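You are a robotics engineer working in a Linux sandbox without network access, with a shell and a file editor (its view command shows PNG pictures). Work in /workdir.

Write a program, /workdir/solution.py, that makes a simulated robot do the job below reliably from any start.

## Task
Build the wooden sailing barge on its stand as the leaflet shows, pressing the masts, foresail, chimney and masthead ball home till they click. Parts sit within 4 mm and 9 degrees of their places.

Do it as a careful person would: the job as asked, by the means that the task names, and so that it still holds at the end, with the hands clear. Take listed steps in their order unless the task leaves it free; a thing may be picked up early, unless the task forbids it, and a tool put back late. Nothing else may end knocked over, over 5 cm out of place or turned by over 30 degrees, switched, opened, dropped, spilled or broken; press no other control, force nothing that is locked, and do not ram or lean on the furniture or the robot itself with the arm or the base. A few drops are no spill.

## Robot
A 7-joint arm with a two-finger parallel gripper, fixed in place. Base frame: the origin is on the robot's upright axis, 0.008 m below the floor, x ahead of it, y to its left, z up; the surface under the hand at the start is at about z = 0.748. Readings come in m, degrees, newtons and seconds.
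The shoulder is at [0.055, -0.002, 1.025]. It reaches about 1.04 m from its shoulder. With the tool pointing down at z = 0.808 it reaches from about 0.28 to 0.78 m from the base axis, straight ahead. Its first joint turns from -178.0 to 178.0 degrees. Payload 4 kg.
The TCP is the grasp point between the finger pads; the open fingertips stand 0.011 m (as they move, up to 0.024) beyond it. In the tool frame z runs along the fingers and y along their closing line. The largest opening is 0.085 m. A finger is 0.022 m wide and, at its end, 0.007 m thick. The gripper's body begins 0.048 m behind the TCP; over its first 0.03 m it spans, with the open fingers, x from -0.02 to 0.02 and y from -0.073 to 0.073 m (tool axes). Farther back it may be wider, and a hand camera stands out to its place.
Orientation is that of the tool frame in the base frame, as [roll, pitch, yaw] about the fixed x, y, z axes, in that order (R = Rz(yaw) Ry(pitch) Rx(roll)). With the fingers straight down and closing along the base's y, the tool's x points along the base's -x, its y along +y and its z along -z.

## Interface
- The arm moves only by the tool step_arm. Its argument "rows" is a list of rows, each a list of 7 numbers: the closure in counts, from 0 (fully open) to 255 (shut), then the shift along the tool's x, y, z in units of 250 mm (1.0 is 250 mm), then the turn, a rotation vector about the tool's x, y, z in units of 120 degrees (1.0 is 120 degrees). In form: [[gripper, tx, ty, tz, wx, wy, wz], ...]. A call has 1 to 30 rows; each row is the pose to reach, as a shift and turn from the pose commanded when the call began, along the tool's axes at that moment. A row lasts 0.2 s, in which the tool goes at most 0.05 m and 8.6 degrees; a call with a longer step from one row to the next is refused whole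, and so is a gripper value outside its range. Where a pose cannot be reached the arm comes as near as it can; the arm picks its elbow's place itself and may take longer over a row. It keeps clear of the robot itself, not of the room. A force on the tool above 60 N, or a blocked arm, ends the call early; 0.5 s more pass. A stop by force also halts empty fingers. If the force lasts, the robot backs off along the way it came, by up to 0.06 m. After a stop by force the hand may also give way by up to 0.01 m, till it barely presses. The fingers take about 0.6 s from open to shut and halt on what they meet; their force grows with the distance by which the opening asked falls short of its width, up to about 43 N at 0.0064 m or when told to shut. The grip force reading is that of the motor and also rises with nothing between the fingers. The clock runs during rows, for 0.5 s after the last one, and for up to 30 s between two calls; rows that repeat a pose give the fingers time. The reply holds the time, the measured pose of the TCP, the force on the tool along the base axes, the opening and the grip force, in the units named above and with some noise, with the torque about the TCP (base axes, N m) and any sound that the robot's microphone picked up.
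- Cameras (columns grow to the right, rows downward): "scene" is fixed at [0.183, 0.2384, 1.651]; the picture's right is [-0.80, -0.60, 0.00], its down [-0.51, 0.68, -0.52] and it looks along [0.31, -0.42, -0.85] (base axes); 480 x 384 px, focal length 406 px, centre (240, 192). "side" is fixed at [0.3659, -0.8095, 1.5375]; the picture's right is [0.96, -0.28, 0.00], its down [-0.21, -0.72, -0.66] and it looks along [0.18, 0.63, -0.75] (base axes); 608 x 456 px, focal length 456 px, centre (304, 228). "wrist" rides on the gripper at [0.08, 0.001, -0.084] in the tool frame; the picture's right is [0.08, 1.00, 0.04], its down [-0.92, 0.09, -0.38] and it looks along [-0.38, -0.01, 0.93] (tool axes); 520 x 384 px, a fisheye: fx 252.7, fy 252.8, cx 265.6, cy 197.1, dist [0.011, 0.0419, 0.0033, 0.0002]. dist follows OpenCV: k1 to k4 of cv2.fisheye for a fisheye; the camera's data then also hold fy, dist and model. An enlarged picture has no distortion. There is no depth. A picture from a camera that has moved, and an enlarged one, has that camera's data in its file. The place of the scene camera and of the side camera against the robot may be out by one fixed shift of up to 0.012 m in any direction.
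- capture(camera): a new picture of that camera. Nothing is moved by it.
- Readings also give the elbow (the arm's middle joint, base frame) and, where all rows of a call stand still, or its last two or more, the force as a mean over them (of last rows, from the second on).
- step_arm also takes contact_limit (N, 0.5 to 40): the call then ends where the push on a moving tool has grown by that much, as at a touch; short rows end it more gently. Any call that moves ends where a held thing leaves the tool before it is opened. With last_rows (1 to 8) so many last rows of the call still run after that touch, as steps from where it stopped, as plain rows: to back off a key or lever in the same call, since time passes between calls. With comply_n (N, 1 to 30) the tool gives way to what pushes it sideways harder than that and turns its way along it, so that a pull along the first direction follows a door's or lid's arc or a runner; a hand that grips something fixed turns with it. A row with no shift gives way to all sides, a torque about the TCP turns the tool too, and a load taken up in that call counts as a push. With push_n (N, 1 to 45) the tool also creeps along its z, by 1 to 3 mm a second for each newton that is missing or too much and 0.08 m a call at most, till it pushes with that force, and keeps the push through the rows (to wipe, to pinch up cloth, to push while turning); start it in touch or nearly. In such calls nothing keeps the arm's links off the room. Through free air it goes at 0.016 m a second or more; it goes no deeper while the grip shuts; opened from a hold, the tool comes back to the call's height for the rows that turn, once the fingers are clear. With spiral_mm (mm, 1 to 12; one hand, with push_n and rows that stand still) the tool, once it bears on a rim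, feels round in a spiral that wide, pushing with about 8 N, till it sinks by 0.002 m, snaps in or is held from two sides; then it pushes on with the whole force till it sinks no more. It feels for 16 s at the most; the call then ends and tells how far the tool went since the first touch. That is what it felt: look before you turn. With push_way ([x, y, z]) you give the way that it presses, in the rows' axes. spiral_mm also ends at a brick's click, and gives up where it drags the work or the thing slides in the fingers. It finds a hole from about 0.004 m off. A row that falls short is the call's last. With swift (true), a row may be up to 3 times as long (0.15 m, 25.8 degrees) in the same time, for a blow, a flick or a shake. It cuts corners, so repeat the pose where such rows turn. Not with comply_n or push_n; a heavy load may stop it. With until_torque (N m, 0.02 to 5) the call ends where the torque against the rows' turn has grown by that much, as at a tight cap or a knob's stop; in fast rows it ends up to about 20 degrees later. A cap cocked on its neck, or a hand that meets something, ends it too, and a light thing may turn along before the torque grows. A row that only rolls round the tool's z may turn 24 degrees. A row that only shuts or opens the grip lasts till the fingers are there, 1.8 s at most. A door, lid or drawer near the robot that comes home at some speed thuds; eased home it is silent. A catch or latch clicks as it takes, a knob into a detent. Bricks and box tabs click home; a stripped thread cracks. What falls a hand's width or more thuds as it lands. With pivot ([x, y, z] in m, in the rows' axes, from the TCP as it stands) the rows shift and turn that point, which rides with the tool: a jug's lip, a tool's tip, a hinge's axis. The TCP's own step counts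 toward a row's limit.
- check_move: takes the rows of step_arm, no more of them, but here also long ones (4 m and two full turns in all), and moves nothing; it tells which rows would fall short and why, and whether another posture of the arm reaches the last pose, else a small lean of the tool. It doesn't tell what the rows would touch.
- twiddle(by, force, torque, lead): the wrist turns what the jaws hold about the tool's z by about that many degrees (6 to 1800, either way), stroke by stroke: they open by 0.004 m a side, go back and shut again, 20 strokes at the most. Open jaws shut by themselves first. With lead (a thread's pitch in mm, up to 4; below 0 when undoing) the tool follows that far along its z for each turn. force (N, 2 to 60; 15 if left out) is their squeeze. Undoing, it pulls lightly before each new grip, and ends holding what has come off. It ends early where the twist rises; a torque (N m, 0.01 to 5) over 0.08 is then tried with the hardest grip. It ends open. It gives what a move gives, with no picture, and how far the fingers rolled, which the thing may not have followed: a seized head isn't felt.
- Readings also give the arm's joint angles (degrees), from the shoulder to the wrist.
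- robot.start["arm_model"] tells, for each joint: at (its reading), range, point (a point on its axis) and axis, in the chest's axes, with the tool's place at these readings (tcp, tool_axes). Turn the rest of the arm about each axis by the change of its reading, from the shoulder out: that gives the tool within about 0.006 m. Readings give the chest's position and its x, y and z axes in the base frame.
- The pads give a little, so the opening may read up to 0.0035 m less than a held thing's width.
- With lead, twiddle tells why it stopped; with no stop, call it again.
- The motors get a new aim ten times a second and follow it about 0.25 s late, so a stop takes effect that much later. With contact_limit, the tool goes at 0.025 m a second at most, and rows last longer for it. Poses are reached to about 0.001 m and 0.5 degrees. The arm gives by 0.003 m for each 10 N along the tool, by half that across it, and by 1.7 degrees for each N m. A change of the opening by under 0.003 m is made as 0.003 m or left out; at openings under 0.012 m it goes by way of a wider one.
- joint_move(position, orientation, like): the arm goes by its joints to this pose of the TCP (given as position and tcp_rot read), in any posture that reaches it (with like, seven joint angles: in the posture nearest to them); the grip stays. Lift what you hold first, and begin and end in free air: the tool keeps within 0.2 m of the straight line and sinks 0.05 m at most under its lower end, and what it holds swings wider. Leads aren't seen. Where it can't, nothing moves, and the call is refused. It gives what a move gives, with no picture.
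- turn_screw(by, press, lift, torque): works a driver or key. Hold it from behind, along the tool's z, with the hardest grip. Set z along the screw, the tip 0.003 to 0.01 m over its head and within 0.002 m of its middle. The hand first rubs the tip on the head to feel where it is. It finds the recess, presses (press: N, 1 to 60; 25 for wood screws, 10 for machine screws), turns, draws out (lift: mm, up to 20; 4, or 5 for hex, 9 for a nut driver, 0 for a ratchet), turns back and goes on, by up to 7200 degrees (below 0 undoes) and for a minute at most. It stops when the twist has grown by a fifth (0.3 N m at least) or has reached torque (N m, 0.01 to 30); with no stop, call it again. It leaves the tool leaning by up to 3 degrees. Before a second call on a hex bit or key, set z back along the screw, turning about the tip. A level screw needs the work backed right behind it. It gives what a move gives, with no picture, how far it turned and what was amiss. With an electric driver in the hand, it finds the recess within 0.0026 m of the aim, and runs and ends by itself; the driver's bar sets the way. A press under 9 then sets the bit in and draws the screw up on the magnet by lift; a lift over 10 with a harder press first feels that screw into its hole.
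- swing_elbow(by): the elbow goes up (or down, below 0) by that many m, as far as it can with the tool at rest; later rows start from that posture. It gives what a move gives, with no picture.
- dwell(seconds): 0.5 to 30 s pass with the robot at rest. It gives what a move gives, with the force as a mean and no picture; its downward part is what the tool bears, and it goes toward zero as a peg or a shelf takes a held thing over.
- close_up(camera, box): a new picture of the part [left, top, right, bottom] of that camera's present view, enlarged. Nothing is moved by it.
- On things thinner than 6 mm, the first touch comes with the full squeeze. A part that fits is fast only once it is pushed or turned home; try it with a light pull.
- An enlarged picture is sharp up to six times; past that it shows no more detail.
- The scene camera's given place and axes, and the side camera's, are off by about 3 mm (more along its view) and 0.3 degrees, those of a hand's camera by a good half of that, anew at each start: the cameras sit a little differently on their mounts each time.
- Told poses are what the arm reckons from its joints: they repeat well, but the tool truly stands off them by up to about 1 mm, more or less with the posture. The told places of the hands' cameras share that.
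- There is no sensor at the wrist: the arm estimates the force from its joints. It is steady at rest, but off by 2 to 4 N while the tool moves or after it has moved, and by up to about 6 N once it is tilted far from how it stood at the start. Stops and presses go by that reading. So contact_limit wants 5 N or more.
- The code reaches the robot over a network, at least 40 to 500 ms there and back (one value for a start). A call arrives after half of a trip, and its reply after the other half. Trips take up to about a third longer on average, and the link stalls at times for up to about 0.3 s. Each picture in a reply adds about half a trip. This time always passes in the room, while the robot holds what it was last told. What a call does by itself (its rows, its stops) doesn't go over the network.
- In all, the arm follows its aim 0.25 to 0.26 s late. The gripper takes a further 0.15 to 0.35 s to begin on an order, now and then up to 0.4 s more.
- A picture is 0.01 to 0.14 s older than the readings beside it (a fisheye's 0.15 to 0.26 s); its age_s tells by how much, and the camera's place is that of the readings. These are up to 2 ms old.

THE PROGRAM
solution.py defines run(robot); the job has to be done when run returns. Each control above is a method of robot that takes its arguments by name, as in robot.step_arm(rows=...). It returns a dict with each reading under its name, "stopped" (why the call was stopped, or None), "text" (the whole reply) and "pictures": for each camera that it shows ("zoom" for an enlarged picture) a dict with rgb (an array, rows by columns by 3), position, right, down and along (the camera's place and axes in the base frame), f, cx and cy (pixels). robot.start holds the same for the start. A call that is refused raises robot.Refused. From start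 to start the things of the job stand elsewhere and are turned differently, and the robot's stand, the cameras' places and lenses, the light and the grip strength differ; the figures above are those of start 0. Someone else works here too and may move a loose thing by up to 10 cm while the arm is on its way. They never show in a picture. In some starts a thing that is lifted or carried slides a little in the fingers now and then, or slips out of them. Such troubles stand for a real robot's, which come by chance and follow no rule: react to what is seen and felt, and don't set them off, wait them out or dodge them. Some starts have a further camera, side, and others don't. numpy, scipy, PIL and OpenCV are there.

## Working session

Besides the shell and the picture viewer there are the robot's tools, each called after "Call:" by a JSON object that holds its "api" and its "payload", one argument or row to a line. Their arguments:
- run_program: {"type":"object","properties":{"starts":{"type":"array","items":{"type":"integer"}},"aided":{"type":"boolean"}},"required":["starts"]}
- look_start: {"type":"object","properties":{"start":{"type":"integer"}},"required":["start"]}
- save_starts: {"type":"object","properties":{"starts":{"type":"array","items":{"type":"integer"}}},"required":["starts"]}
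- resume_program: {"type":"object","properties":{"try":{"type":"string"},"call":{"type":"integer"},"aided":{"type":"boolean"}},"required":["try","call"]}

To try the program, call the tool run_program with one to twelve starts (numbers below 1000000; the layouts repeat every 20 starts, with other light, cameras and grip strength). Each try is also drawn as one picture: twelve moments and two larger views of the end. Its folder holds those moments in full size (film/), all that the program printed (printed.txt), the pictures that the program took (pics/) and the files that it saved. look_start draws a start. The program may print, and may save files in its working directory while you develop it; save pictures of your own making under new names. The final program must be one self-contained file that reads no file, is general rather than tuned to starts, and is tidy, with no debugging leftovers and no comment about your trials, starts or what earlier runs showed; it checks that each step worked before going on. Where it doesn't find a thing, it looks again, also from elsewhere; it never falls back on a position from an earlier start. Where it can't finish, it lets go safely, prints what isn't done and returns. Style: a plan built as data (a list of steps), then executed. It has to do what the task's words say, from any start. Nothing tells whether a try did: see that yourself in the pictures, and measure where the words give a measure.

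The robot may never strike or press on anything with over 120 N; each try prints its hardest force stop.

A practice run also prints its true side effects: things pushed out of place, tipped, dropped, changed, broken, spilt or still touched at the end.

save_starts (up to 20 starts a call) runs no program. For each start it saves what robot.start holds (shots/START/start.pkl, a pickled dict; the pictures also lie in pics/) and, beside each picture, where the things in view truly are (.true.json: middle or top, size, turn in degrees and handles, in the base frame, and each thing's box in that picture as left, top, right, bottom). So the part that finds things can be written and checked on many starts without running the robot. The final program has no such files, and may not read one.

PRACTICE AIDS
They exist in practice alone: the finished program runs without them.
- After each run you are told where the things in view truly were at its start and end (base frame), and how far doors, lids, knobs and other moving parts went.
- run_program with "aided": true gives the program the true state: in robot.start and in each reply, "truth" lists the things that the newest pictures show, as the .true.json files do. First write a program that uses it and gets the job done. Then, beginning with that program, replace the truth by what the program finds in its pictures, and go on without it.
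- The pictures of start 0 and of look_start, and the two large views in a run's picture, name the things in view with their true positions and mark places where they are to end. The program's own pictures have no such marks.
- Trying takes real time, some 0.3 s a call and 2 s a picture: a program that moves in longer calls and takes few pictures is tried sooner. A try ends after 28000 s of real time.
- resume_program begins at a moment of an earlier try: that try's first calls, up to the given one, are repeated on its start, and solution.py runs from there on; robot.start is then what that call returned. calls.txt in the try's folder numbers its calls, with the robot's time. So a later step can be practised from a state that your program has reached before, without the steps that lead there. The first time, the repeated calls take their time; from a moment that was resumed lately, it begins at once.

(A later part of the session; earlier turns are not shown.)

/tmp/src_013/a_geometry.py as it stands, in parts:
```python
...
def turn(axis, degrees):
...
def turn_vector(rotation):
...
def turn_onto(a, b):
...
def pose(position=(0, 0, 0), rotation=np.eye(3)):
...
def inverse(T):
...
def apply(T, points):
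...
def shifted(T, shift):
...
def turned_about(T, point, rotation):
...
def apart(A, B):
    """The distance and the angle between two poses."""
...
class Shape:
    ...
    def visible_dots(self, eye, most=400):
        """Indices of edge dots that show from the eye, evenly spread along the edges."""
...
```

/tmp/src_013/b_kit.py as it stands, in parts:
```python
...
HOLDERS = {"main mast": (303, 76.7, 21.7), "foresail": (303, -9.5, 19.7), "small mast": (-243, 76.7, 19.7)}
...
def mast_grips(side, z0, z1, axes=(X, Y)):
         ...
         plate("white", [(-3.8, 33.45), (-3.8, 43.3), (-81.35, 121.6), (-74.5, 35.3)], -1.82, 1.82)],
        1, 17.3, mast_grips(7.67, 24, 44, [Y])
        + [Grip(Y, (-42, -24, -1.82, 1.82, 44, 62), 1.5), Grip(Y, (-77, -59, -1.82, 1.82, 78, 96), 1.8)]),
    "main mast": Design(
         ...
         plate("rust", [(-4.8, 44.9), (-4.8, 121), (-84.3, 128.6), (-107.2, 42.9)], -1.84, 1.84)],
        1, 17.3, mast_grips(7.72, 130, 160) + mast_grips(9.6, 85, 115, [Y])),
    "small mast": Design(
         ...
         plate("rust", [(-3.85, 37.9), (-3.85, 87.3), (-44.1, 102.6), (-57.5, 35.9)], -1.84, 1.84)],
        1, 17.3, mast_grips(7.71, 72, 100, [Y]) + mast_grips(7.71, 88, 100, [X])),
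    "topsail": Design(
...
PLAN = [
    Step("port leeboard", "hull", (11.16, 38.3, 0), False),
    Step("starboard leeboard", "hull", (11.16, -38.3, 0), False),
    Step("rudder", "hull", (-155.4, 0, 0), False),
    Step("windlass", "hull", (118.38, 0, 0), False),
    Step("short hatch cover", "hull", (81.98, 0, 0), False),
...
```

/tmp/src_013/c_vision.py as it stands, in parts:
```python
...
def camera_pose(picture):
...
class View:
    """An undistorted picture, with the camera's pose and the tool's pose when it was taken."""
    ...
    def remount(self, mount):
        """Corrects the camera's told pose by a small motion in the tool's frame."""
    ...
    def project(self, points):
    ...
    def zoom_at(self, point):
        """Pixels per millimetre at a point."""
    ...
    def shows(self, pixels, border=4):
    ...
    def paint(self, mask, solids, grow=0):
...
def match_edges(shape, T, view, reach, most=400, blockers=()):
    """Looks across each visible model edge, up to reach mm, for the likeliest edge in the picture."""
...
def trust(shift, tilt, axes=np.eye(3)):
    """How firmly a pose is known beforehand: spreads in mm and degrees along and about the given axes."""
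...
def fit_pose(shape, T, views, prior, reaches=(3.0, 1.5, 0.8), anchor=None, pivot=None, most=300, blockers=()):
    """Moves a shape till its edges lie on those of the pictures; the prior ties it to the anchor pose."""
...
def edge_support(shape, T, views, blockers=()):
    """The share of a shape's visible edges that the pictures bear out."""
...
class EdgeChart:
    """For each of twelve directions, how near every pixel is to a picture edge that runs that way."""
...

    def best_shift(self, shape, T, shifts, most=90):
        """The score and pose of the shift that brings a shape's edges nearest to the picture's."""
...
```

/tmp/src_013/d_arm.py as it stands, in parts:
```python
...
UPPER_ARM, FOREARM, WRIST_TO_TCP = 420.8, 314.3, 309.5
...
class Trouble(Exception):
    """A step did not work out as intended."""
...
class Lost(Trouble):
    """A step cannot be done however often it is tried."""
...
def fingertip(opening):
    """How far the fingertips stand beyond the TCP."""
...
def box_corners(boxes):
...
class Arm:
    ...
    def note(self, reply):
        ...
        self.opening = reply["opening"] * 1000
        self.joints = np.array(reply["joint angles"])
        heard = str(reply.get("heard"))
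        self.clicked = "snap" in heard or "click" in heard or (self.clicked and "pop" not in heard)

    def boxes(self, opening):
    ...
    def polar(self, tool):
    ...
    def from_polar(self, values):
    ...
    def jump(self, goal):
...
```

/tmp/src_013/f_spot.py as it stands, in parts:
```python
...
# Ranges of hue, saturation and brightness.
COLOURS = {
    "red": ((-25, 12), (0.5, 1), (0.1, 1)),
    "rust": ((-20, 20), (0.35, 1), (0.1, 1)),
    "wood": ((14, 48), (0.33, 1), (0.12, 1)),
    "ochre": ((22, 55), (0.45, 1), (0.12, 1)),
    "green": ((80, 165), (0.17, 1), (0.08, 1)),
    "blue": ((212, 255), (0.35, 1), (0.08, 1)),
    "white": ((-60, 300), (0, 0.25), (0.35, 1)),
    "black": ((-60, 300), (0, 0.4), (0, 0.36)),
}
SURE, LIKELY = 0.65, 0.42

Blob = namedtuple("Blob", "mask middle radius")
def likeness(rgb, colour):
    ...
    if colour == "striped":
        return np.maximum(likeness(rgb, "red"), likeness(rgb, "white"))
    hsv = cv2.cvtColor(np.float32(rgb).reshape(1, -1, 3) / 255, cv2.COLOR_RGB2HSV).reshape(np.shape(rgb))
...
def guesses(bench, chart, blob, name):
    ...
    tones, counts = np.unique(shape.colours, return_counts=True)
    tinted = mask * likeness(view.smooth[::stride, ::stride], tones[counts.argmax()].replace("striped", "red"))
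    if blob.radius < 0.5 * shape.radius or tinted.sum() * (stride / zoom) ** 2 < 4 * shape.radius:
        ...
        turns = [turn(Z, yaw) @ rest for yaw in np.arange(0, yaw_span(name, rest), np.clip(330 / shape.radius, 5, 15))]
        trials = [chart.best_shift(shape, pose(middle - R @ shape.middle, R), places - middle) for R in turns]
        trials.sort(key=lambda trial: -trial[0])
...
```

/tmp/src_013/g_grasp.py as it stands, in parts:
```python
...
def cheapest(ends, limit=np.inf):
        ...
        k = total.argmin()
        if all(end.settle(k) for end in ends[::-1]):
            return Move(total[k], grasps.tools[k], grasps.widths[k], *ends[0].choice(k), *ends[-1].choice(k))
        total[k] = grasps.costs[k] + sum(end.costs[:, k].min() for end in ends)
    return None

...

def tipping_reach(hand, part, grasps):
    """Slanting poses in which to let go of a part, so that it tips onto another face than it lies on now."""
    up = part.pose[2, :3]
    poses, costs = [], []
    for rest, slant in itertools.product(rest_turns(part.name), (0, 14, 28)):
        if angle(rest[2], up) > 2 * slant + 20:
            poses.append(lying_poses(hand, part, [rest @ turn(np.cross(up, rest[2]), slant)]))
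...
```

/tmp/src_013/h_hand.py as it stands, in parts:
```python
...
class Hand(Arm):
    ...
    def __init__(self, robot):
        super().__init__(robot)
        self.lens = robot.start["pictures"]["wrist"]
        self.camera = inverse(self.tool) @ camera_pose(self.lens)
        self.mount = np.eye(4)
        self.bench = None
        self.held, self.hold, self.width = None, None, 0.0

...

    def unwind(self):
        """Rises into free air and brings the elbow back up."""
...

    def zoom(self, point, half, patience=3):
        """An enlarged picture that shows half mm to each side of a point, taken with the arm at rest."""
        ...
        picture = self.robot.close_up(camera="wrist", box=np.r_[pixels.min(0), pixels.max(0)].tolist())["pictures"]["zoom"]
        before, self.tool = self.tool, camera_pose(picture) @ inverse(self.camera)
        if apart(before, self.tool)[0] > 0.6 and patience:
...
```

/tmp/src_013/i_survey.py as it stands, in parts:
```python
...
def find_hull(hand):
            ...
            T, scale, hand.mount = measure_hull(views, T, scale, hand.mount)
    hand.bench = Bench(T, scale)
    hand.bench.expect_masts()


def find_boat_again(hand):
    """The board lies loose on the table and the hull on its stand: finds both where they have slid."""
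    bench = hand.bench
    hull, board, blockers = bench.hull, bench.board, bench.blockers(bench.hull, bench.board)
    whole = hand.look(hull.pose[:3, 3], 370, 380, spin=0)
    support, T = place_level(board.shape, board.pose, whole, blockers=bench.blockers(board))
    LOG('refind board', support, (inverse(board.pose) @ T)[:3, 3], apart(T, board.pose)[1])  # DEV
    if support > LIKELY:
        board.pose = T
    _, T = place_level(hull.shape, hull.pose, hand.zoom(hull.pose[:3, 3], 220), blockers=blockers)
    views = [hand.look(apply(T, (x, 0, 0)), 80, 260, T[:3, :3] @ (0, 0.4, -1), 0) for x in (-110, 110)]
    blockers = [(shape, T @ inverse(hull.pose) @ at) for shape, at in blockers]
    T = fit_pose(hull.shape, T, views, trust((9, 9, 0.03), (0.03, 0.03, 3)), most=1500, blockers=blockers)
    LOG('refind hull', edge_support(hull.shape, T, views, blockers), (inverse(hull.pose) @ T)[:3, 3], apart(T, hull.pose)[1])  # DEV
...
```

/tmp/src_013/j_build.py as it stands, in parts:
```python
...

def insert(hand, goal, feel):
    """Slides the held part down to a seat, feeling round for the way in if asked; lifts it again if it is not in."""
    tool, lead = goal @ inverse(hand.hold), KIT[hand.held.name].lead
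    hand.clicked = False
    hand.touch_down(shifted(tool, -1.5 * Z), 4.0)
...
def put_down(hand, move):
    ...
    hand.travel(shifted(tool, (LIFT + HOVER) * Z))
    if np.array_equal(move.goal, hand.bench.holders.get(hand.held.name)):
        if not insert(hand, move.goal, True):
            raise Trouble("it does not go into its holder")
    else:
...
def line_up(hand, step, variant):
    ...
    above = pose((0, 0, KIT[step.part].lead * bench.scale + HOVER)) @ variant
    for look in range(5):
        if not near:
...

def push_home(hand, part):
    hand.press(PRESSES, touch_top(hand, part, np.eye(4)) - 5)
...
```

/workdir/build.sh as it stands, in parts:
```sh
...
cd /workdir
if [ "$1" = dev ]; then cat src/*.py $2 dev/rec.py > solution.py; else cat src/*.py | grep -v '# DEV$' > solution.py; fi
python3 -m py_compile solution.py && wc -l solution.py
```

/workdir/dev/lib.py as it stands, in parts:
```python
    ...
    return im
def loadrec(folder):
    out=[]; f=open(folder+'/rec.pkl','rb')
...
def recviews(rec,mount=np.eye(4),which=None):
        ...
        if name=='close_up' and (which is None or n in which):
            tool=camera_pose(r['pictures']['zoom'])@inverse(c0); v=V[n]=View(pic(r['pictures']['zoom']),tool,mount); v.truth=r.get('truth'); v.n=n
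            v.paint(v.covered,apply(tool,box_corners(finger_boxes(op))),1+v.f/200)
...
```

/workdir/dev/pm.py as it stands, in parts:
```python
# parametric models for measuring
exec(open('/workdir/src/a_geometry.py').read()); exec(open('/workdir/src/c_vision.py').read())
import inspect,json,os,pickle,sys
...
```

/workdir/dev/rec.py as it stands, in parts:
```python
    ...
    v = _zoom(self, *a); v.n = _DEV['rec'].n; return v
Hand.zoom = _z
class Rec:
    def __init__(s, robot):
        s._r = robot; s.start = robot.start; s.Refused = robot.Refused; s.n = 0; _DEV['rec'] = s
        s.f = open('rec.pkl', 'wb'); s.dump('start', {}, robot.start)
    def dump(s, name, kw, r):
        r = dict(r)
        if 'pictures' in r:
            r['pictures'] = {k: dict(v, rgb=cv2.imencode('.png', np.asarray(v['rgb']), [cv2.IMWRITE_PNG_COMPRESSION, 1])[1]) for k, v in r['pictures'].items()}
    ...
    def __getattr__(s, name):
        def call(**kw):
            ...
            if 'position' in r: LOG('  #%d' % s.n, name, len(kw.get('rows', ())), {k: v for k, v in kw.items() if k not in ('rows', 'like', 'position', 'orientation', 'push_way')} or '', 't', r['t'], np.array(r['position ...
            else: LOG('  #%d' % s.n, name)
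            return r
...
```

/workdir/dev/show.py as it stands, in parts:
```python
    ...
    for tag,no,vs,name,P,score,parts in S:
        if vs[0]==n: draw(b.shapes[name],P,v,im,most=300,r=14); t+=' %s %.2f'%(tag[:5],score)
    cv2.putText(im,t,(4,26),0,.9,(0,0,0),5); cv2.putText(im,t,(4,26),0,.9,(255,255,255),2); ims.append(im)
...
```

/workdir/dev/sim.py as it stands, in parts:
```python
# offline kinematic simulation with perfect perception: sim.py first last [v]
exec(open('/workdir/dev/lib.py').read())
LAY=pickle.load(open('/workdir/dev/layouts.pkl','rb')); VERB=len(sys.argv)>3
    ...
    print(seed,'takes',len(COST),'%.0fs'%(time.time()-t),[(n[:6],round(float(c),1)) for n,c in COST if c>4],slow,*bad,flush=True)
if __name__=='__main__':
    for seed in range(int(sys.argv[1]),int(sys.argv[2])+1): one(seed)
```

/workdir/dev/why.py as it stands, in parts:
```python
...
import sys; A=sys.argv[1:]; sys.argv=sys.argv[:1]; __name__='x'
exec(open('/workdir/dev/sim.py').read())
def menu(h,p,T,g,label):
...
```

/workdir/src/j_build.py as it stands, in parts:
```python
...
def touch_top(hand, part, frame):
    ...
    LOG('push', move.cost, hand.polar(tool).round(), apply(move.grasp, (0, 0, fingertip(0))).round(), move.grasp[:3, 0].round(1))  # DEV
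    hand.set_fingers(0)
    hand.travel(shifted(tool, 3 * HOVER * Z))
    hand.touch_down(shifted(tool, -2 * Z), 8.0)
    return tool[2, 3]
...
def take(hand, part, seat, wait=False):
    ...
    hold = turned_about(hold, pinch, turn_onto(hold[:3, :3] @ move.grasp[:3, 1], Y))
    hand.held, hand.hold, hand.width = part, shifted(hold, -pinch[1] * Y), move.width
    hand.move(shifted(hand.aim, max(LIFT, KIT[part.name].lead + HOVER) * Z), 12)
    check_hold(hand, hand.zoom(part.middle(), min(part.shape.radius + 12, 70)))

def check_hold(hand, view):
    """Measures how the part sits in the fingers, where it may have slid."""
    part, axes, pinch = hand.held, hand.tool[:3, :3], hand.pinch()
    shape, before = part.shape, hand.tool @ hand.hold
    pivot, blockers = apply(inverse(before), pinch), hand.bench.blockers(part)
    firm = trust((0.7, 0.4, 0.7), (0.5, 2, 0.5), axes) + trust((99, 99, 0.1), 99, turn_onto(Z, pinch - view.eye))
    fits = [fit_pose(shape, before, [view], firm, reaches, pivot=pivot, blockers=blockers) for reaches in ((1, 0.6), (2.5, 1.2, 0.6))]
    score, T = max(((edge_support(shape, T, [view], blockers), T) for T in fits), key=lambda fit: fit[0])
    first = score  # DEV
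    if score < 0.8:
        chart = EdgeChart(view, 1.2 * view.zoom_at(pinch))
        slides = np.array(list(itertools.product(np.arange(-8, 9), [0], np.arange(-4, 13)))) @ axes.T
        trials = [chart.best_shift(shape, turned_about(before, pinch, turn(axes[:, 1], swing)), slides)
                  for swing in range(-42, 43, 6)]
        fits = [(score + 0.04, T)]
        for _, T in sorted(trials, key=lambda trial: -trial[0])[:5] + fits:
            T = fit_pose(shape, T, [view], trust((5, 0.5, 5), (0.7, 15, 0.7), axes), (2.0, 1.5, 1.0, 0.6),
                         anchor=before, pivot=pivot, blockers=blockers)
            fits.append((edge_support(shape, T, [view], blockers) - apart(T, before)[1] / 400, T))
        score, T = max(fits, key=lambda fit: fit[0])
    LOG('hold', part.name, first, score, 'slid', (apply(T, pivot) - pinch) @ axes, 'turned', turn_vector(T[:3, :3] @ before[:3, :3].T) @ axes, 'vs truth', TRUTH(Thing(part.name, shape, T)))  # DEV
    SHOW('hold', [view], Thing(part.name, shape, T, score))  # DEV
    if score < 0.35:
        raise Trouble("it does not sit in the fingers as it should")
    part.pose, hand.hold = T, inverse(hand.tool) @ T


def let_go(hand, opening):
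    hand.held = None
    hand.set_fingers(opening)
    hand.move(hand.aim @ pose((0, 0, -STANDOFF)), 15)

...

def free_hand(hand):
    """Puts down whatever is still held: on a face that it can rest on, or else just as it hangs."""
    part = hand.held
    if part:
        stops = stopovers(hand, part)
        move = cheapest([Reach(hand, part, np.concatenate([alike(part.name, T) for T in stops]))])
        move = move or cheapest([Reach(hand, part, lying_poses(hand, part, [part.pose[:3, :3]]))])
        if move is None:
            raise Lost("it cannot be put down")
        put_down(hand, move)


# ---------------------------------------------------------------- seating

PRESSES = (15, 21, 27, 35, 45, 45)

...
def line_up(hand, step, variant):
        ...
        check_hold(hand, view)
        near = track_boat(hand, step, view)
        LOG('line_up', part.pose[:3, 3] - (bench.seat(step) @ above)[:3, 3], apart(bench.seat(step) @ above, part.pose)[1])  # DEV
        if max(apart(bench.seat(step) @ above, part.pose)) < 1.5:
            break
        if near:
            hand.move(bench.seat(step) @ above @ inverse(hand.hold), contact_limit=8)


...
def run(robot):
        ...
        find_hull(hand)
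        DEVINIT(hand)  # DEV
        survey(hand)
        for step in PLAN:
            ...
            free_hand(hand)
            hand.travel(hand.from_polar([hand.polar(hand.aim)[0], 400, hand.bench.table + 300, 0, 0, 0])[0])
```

```bash
cd /workdir && cat > /tmp/e1.py <<'E'
exec(open('/workdir/dev/sub.py').read())
sub('src/g_grasp.py','''        if all(end.settle(k) for end in ends[::-1]):
            return Move(total[k], grasps.tools[k], grasps.widths[k], *ends[0].choice(k), *ends[-1].choice(k))
        total[k] = grasps.costs[k] + sum(end.costs[:, k].min() for end in ends)
''','''        settled = all(end.settle(k) for end in ends[::-1])
        total[k] = grasps.costs[k] + sum(end.costs[:, k].min() for end in ends)
        if settled and total[k] == total.min() < limit:
            return Move(total[k], grasps.tools[k], grasps.widths[k], *ends[0].choice(k), *ends[-1].choice(k))
''')
between('src/f_spot.py','COLOURS = {','SURE,','''COLOURS = {
    "red": ((-25, 19), (0.5, 1), (0.1, 1)),
    "orange": ((-12, 30), (0.45, 1), (0.1, 1)),
    "rust": ((-20, 25), (0.35, 1), (0.1, 1)),
    "wood": ((11, 50), (0.3, 1), (0.12, 1)),
    "ochre": ((19, 58), (0.4, 1), (0.12, 1)),
    "green": ((75, 168), (0.17, 1), (0.08, 1)),
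    "blue": ((205, 255), (0.35, 1), (0.08, 1)),
    "white": ((-60, 300), (0, 0.28), (0.35, 1)),
    "black": ((-60, 300), (0, 0.4), (0, 0.38)),
}
''')
sub('src/f_spot.py','likeness(rgb, "red")','likeness(rgb, "orange")')
sub('src/f_spot.py','"striped", "red"','"striped", "orange"')
sub('src/d_arm.py','''        self.joints = np.array(reply["joint angles"])
''','''        self.joints, self.elbow = np.array(reply["joint angles"]), np.array(reply["elbow"]) * 1000
''')
sub('src/h_hand.py','''        self.lens = robot.start["pictures"]["wrist"]
        self.camera = inverse(self.tool) @ camera_pose(self.lens)
        self.mount = np.eye(4)
''','''        self.camera = inverse(self.tool) @ camera_pose(robot.start["pictures"]["wrist"])
        self.mount = self.scene_mount = np.eye(4)
''')
sub('src/h_hand.py','self.held, self.hold, self.width = None, None, 0.0','self.held, self.hold, self.taken, self.width = None, None, None, 0.0')
between('src/h_hand.py','    def zoom(','        before, self.tool =','''    def close_up(self, camera, place, point, half):
        """An enlarged picture of a camera at a place, showing half mm to each side of a point."""
        lens, local = self.robot.start["pictures"][camera], apply(inverse(place), point)
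        flat = (local[:2] + half * np.array([(-1, 0), (1, 0), (0, -1), (0, 1)])) / local[2]
        if camera == "wrist":
            flat = cv2.fisheye.distortPoints(flat[None], np.eye(3), np.array(lens["dist"], float))[0]
        pixels, size = flat * lens["f"] + (lens["cx"], lens["cy"]), np.array(np.shape(lens["rgb"])[1::-1])
        box = np.r_[pixels.min(0).clip(0, size - 30), pixels.max(0).clip(30, size)]
        return self.robot.close_up(camera=camera, box=box.tolist())["pictures"]["zoom"]

    def watch(self, point, half):
        """An enlarged picture of the fixed camera, whose place is set right by the hull where that shows."""
        picture = self.close_up("scene", self.scene_mount @ camera_pose(self.robot.start["pictures"]["scene"]), point, half)
        view, hull = View(picture, np.eye(4), self.scene_mount), self.bench.hull
        joints = np.array([self.shoulder, self.elbow, apply(self.tool, -WRIST_TO_TCP * Z)])[:, None]
        joints = joints + box_corners(np.full((1, 3, 2), (-45, 45)))
        view.paint(view.covered, [*np.hstack([joints[:2], joints[1:]]), *apply(self.tool, box_corners(self.boxes(self.opening)))], 2)
        T = fit_pose(hull.shape, hull.pose, [view], trust(0.5, 0.01), (2.0, 1.0), most=1500,
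                     blockers=self.bench.blockers(hull, self.bench.board))
        LOG('watch', T[:3, 3] - hull.pose[:3, 3])  # DEV
        view.remount(hull.pose @ inverse(T) @ self.scene_mount)
        return view

    def zoom(self, point, half, patience=3):
        """An enlarged picture of the hand's camera, taken with the arm at rest."""
        picture = self.close_up("wrist", self.tool @ self.camera, point, half)
''')
between('src/j_build.py','def check_hold(','def let_go','''def check_hold(hand, view):
    """Measures how the part sits in the fingers, where it may have slid."""
    part, axes, pinch = hand.held, hand.tool[:3, :3], hand.pinch()
    shape, before = part.shape, hand.tool @ hand.taken
    views = [view, hand.watch(part.middle(), shape.radius + 45)]
    pivot, blockers = apply(inverse(before), pinch), hand.bench.blockers(part)
    sway = 40 / max(shape.radius, 20)
    firm = trust((0.7, 0.4, 0.7), (0.5, sway, 0.5), axes) + trust((99, 99, 0.1), 99, turn_onto(Z, pinch - view.eye))
    fits = [fit_pose(shape, before, views, firm, reaches, pivot=pivot, blockers=blockers) for reaches in ((1, 0.6), (2.5, 1.2, 0.6))]
    score, T = max(((edge_support(shape, T, views, blockers), T) for T in fits), key=lambda fit: fit[0])
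    first = [round(edge_support(shape, T, [v], blockers), 2) for v in views], [len(getattr(match_edges(shape, T, v, 0.6, 300, blockers), 'miss', ())) for v in views]  # DEV
    if score < 0.8:
        charts = [EdgeChart(view, 1.2 * view.zoom_at(pinch)) for view in views]
        slides = np.array(list(itertools.product(np.arange(-8, 9), [0], np.arange(-4, 13)))) @ axes.T
        trials = [best_shift(charts, shape, turned_about(before, pinch, turn(axes[:, 1], swing)), slides)
                  for swing in np.arange(-42, 43, 3 * sway)]
        score += 0.04
        for _, rough in sorted(trials, key=lambda trial: -trial[0])[:5] + [(score, T)]:
            fit = fit_pose(shape, rough, views, trust((5, 0.5, 5), (0.7, 15, 0.7), axes), (2.0, 1.5, 1.0, 0.6),
                           anchor=before, pivot=pivot, blockers=blockers)
            support = edge_support(shape, fit, views, blockers) - apart(fit, before)[1] / 400
            if support > score:
                score, T, hand.taken = support, fit, inverse(hand.tool) @ fit
    LOG('hold', part.name, *first, score, 'slid', (apply(T, pivot) - pinch) @ axes, 'turned', turn_vector(T[:3, :3] @ before[:3, :3].T) @ axes, 'vs truth', TRUTH(Thing(part.name, shape, T)))  # DEV
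    SHOW('hold', views, Thing(part.name, shape, T, score))  # DEV
    if edge_support(shape, T, [view], blockers) < 0.35:
        raise Trouble("it does not sit in the fingers as it should")
    part.pose, hand.hold = T, inverse(hand.tool) @ T


''')
sub('src/j_build.py','''    hand.held, hand.hold, hand.width = part, shifted(hold, -pinch[1] * Y), move.width
''','''    hand.held, hand.width = part, move.width
    hand.hold = hand.taken = shifted(hold, -pinch[1] * Y)
''')
sub('src/j_build.py','''        check_hold(hand, view)
        near = track_boat(hand, step, view)
''','''        near = track_boat(hand, step, view)
        if not near:
            continue
        check_hold(hand, view)
''')
sub('src/j_build.py','''        if near:
            hand.move(bench.seat(step) @ above @ inverse(hand.hold), contact_limit=8)
''','''        hand.move(bench.seat(step) @ above @ inverse(hand.hold), contact_limit=8)
''')
between('src/c_vision.py','    def best_shift(',None,'''    def scores(self, shape, T, shifts, most):
        """How near a shape's edges come to the picture's, for each of some shifts."""
        view = self.view
        index = shape.visible_dots(apply(inverse(T), view.eye), most)
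        points = apply(T, shape.dots[index])
        pixels = view.project(points)
        along = view.project(points + 0.1 * shape.tangents[index] @ T[:3, :3].T) - pixels
        heading = np.rint(np.arctan2(along[:, 0], -along[:, 1]) / np.pi * 12).astype(int) % 12
        middle = points.mean(0)
        cells, offsets = (np.rint(p).astype(int) @ (1, view.size[0])
                          for p in (pixels, view.project(middle + shifts) - view.project(middle)))
        return self.nearness.take((cells + heading * view.size.prod())[:, None] + offsets, mode="clip").mean(0) / 255


def best_shift(charts, shape, T, shifts, most=90):
    """The score and pose of the shift that brings a shape's edges nearest to those of some pictures."""
    scores = np.mean([chart.scores(shape, T, shifts, most) for chart in charts], 0)
    return scores.max(), shifted(T, shifts[scores.argmax()])


''')
for f in ('e_bench','f_spot','j_build'): sub('src/%s.py'%f,'chart.best_shift(','best_shift([chart], ',None)
sub('src/j_build.py','''    hand.set_fingers(0)
    hand.travel(shifted(tool, 3 * HOVER * Z))
''','''    jaws, obstacles = np.array([[(-20, 20), (-50, 50), (-50, fingertip(0))]]), hand.bench.obstacles()
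    clear = hand.aim
    while gap(clear, jaws, obstacles) < 8:
        clear = clear @ pose((0, 0, -5))
    hand.travel(clear)
    hand.set_fingers(0)
    hand.travel(shifted(tool, 3 * HOVER * Z))
''')
between('src/j_build.py','def free_hand(','# -----','''def free_hand(hand):
    """Puts down whatever is still held: in its holder, on a face that it can rest on, or else just as it hangs."""
    part = hand.held
    if not part:
        return
    for stops in (stopovers(hand, part), lying_poses(hand, part, [part.pose[:3, :3]])):
        move = hand.held and cheapest([Reach(hand, part, np.concatenate([alike(part.name, T) for T in stops]))])
        if move:
            with contextlib.suppress(Trouble):
                put_down(hand, move)
    if hand.held:
        raise Lost("it cannot be put down")


''')
sub('src/i_survey.py','''    hand.bench = Bench(T, scale)
    hand.bench.expect_masts()

''','''    hand.bench = Bench(T, scale)
    hand.bench.expect_masts()


def measure_scene_camera(hand):
    """Finds the fixed camera's true place by the measured hull, with the arm drawn back."""
    hull = hand.bench.hull
    hand.travel(hand.rest())
    picture = hand.close_up("scene", camera_pose(hand.robot.start["pictures"]["scene"]), hull.pose[:3, 3], 190)
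    view = View(picture, np.eye(4))
    _, T = place_level(hull.shape, hull.pose, view)
    T = fit_pose(hull.shape, T, [view], trust(8, 0.3), anchor=hull.pose, most=1500)
    LOG('scene camera', edge_support(hull.shape, T, [view]), T[:3, 3] - hull.pose[:3, 3], turn_vector((hull.pose @ inverse(T))[:3, :3]))  # DEV
    if edge_support(hull.shape, T, [view]) > LIKELY:
        hand.scene_mount = hull.pose @ inverse(T)

''')
sub('src/h_hand.py','''        self.mount = self.scene_mount = np.eye(4)
''','''        self.mount, self.scene_mount = np.eye(4), None
''')
sub('src/j_build.py','''    views = [view, hand.watch(part.middle(), shape.radius + 45)]
''','''    views = [view] if hand.scene_mount is None else [view, hand.watch(part.middle(), shape.radius + 45)]
''')
between('src/h_hand.py','    def unwind(','    def close_up','''    def rest(self):
        """An easy pose high over the table, on the arm's present bearing."""
        bearing, *_, spin = self.polar(self.aim)
        return self.from_polar([bearing, 400, self.bench.table + 300, 0, 0, np.clip(spin, -90, 90)])[0]

    def unwind(self):
        """Rises into free air and brings the elbow back up."""
        high = self.rest()
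        self.move(shifted(self.aim, np.clip(high[2, 3] - 20 - self.aim[2, 3], 0, 80) * Z))
        self.move(pose(high[:3, 3], self.aim[:3, :3]))
        self.jump(high)

''')
sub('src/j_build.py','hand.travel(hand.from_polar([hand.polar(hand.aim)[0], 400, hand.bench.table + 300, 0, 0, 0])[0])','hand.travel(hand.rest())')
sub('src/j_build.py','''        DEVINIT(hand)  # DEV
''','''        measure_scene_camera(hand)
        DEVINIT(hand)  # DEV
''')
sub('dev/rec.py','''Hand.zoom = _z
''','''Hand.zoom = _z
_watch = Hand.watch
def _w(self, *a):
    v = _watch(self, *a); v.n = _DEV['rec'].n
    with open('watch.pkl', 'ab') as f: _pk.dump((v.n, v.camera, cv2.imencode('.png', v.covered)[1], self.tool @ self.taken if self.held else None), f)
    return v
Hand.watch = _w
''')
sub('dev/rec.py',"else: LOG('  #%d' % s.n, name)","else: LOG('  #%d' % s.n, name, kw.get('camera'))")
sub('dev/lib.py','''            tool=camera_pose(r['pictures']['zoom'])@inverse(c0);''','''            if kw['camera']!='wrist':
                v=V[n]=View(pic(r['pictures']['zoom']),np.eye(4)); v.n=n; v.truth=r.get('truth')
                if n in WATCH: v.remount(WATCH[n][0]@inverse(v.told)); v.covered=cv2.imdecode(WATCH[n][1],0)
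                continue
            tool=camera_pose(r['pictures']['zoom'])@inverse(c0);''')
between('dev/lib.py','def loadrec','def pic','''def loadall(name):
    out=[]
    try:
        f=open(name,'rb')
        while True: out.append(pickle.load(f))
    except Exception: return out
WATCH={}
def loadrec(folder):
    WATCH.clear(); WATCH.update({w[0]:w[1:] for w in loadall(folder+'/watch.pkl')}); return loadall(folder+'/rec.pkl')
''')
sub('dev/show.py',"if vs[0]==n:","if vs[0]==n or (tag=='hold' and n in vs):")
E
python3 /tmp/e1.py && ./build.sh dev && timeout 500 python3 dev/sim.py 0 3
```

```text
1973 solution.py
0 takes 23 38s [('barrel', 5.4), ('topsai', 7.2), ('barrel', 4.6), ('chimne', 5.8)] []
1 takes 19 17s [('topsai', 5.5)] []
2 takes 22 51s [('port l', 6.3), ('TIP', 28.0), ('starbo', 10.7), ('barrel', 5.2), ('chimne', 4.5)] []
3 takes 21 16s [('port l', 13.1), ('port l', 8.1)] []
```

```bash
cd /workdir && cat > /tmp/e2.py <<'E'
exec(open('/workdir/dev/sub.py').read())
between('src/j_build.py','    for look in range(5):','def push_home','''    for look in itertools.count():
        if not near:
            hand.travel(shifted(bench.seat(step) @ above, 2 * HOVER * Z) @ inverse(hand.hold))
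        if look > (4 if near else 1):
            return
        view = hand.zoom(part.pose[:3, 3] - HOVER * Z, np.clip(part.shape.radius + 15, 38, 58))
        near = track_boat(hand, step, view)
        if near:
            check_hold(hand, view)
            LOG('line_up', part.pose[:3, 3] - (bench.seat(step) @ above)[:3, 3], apart(bench.seat(step) @ above, part.pose)[1])  # DEV
            if max(apart(bench.seat(step) @ above, part.pose)) < 1.5:
                return
            hand.move(bench.seat(step) @ above @ inverse(hand.hold), contact_limit=8)


''')
sub('src/b_kit.py','''1, 17.3, mast_grips(7.67, 24, 44, [Y])
''','''1, 17.3, mast_grips(7.67, 24, 44, [Y]) + mast_grips(7.67, 15, 33, [X])
''')
sub('src/b_kit.py','mast_grips(9.6, 85, 115, [Y])),','mast_grips(9.6, 85, 115, [Y]) + mast_grips(9.6, 26, 44, [X])),')
sub('src/b_kit.py','mast_grips(7.71, 88, 100, [X])),','mast_grips(7.71, 88, 100, [X]) + mast_grips(7.71, 19, 37, [X])),')
between('src/g_grasp.py','def tipping_reach','    up = part','''def tipping_reach(hand, part, grasps):
    """Poses in which to let go of a part, so that it sinks into its holder or tips onto another face."""
    if part.name in HOLDERS:
        rises = np.array([4, 7, 10, 13])
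        return Reach(hand, part, np.array([shifted(hand.bench.holders[part.name], r * Z) for r in rises]), grasps, rises / 5)
''')
sub('src/j_build.py','def insert(hand, goal, feel):','def insert(hand, goal, feel, rise=0.0):')
sub('src/j_build.py','KIT[hand.held.name].lead\n','KIT[hand.held.name].lead - rise\n')
sub('src/j_build.py','''    if np.array_equal(move.goal, hand.bench.holders.get(hand.held.name)):
        if not insert(hand, move.goal, True):
''','''    holder = hand.bench.holders.get(hand.held.name)
    if holder is not None and max(apart(move.goal, holder)) < 15:
        check_hold(hand, hand.zoom(hand.held.middle(), 70))
        hand.travel(shifted(holder, (LIFT + HOVER) * Z) @ inverse(hand.hold))
        if not insert(hand, move.goal, True, (move.goal - holder)[2, 3]):
''')
E
python3 /tmp/e2.py && ./build.sh dev && cat > dev/simmast.py <<'E'
# lying masts: simmast.py first last
import sys
src=open('/workdir/dev/sim.py').read().split("if __name__")[0]; exec(src)
_pd2=put_down
def put_down(hand,move):
    p=hand.held; _pd2(hand,move); H=hand.bench.holders[p.name]; COST.append(('rise',(move.goal-H)[2,3])); p.pose=H
for seed in range(int(sys.argv[1]),int(sys.argv[2])+1):
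    rng=np.random.default_rng(seed); out=[]
    for k in (13,14,15):
        COST=[]; h=mk(seed); b=h.bench
        for s in PLAN[:k]:
            p=b.loose(s.part)[0]; p.pose=b.seat(s); p.seated=True
        step=PLAN[k]; p=b.loose(step.part)[0]; R=rest_turns(p.name)
        while True:
            P=pose(b.at((rng.uniform(130,350)*(-1 if k==15 else 1),rng.uniform(-120,110),0)),turn(Z,rng.uniform(0,360))@R[rng.integers(2)])@pose(-p.shape.middle)
            p.pose=shifted(P,-b.height(apply(P,p.shape.corners)).min()*Z); ob=b.obstacles(p); ob=ob[(ob[:,2]>b.water+3)&(ob[:,2]<b.water+60)]
            if cKDTree(ob[:,:2]).query(p.cloud()[:,:2])[0].min()>3: break
        at=b.local(p.middle()).round(); t=time.time()
        try:
            for i in range(8):
                try:
                    if fit_part(h,step): break
                except Cramped:
                    COST.append(('DRAG',99))
                    if h.held: raise
            else: raise Trouble('loop')
            r='ok'
        except Trouble as e: r=str(e)
        print(seed,p.name,at[:2],r,'%.0fs'%(time.time()-t),[(n[:4],round(float(c),1)) for n,c in COST],flush=True)
E
timeout 550 python3 dev/simmast.py 0 7
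```

```text
1978 solution.py
0 foresail [291. -80.] loop 10s [('DRAG', 99.0), ('DRAG', 99.0), ('DRAG', 99.0), ('DRAG', 99.0), ('DRAG', 99.0), ('DRAG', 99.0), ('DRAG', 99.0), ('DRAG', 99.0)]
0 main mast [219. -74.] ok 4s [('main', 9.0), ('rise', 7.0), ('main', 1.7)]
0 small mast [-337.  -36.] loop 6s [('DRAG', 99.0), ('DRAG', 99.0), ('DRAG', 99.0), ('DRAG', 99.0), ('DRAG', 99.0), ('DRAG', 99.0), ('DRAG', 99.0), ('DRAG', 99.0)]
1 foresail [220.   6.] loop 12s [('DRAG', 99.0), ('DRAG', 99.0), ('DRAG', 99.0), ('DRAG', 99.0), ('DRAG', 99.0), ('DRAG', 99.0), ('DRAG', 99.0), ('DRAG', 99.0)]
1 main mast [ 190. -118.] ok 1s [('main', 10.5), ('rise', 0.0), ('main', 1.4)]
1 small mast [-288.   72.] loop 8s [('DRAG', 99.0), ('DRAG', 99.0), ('DRAG', 99.0), ('DRAG', 99.0), ('DRAG', 99.0), ('DRAG', 99.0), ('DRAG', 99.0), ('DRAG', 99.0)]
2 foresail [216. -77.] loop 10s [('DRAG', 99.0), ('DRAG', 99.0), ('DRAG', 99.0), ('DRAG', 99.0), ('DRAG', 99.0), ('DRAG', 99.0), ('DRAG', 99.0), ('DRAG', 99.0)]
2 main mast [245. -70.] ok 1s [('main', 7.5), ('rise', 0.0), ('main', 0.3)]
2 small mast [-314.  -31.] loop 8s [('DRAG', 99.0), ('DRAG', 99.0), ('DRAG', 99.0), ('DRAG', 99.0), ('DRAG', 99.0), ('DRAG', 99.0), ('DRAG', 99.0), ('DRAG', 99.0)]
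3 foresail [244. -21.] loop 10s [('DRAG', 99.0), ('DRAG', 99.0), ('DRAG', 99.0), ('DRAG', 99.0), ('DRAG', 99.0), ('DRAG', 99.0), ('DRAG', 99.0), ('DRAG', 99.0)]
3 main mast [178.  71.] loop 12s [('DRAG', 99.0), ('DRAG', 99.0), ('DRAG', 99.0), ('DRAG', 99.0), ('DRAG', 99.0), ('DRAG', 99.0), ('DRAG', 99.0), ('DRAG', 99.0)]
3 small mast [-323.  -96.] loop 7s [('DRAG', 99.0), ('DRAG', 99.0), ('DRAG', 99.0), ('DRAG', 99.0), ('DRAG', 99.0), ('DRAG', 99.0), ('DRAG', 99.0), ('DRAG', 99.0)]
4 foresail [264. -33.] loop 9s [('DRAG', 99.0), ('DRAG', 99.0), ('DRAG', 99.0), ('DRAG', 99.0), ('DRAG', 99.0), ('DRAG', 99.0), ('DRAG', 99.0), ('DRAG', 99.0)]
4 main mast [239.  -5.] ok 2s [('main', 6.8), ('rise', 7.0), ('main', 0.6)]
4 small mast [-207.  -69.] loop 9s [('DRAG', 99.0), ('DRAG', 99.0), ('DRAG', 99.0), ('DRAG', 99.0), ('DRAG', 99.0), ('DRAG', 99.0), ('DRAG', 99.0), ('DRAG', 99.0)]
5 foresail [ 140. -109.] loop 12s [('DRAG', 99.0), ('DRAG', 99.0), ('DRAG', 99.0), ('DRAG', 99.0), ('DRAG', 99.0), ('DRAG', 99.0), ('DRAG', 99.0), ('DRAG', 99.0)]
5 main mast [216.  64.] ok 1s [('main', 5.9)]
5 small mast [-316.  -28.] loop 7s [('DRAG', 99.0), ('DRAG', 99.0), ('DRAG', 99.0), ('DRAG', 99.0), ('DRAG', 99.0), ('DRAG', 99.0), ('DRAG', 99.0), ('DRAG', 99.0)]
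6 foresail [248. -41.] loop 9s [('DRAG', 99.0), ('DRAG', 99.0), ('DRAG', 99.0), ('DRAG', 99.0), ('DRAG', 99.0), ('DRAG', 99.0), ('DRAG', 99.0), ('DRAG', 99.0)]
6 main mast [249. -95.] loop 10s [('DRAG', 99.0), ('DRAG', 99.0), ('DRAG', 99.0), ('DRAG', 99.0), ('DRAG', 99.0), ('DRAG', 99.0), ('DRAG', 99.0), ('DRAG', 99.0)]
6 small mast [-344.  -85.] loop 5s [('DRAG', 99.0), ('DRAG', 99.0), ('DRAG', 99.0), ('DRAG', 99.0), ('DRAG', 99.0), ('DRAG', 99.0), ('DRAG', 99.0), ('DRAG', 99.0)]
7 foresail [191. -61.] loop 12s [('DRAG', 99.0), ('DRAG', 99.0), ('DRAG', 99.0), ('DRAG', 99.0), ('DRAG', 99.0), ('DRAG', 99.0), ('DRAG', 99.0), ('DRAG', 99.0)]
7 main mast [241.   7.] loop 11s [('DRAG', 99.0), ('DRAG', 99.0), ('DRAG', 99.0), ('DRAG', 99.0), ('DRAG', 99.0), ('DRAG', 99.0), ('DRAG', 99.0), ('DRAG', 99.0)]
7 small mast [-322.  -37.] loop 8s [('DRAG', 99.0), ('DRAG', 99.0), ('DRAG', 99.0), ('DRAG', 99.0), ('DRAG', 99.0), ('DRAG', 99.0), ('DRAG', 99.0), ('DRAG', 99.0)]
```

```bash
cd /workdir && (nohup python3 dev/sim.py 4 39 > /tmp/sim_a.txt 2>&1 &) ; rm -rf runs/00[1-9]_* runs/010_*; df -h /workdir | tail -1
```

```text
/dev/vda        252G  4.2G   77G   6% /
```

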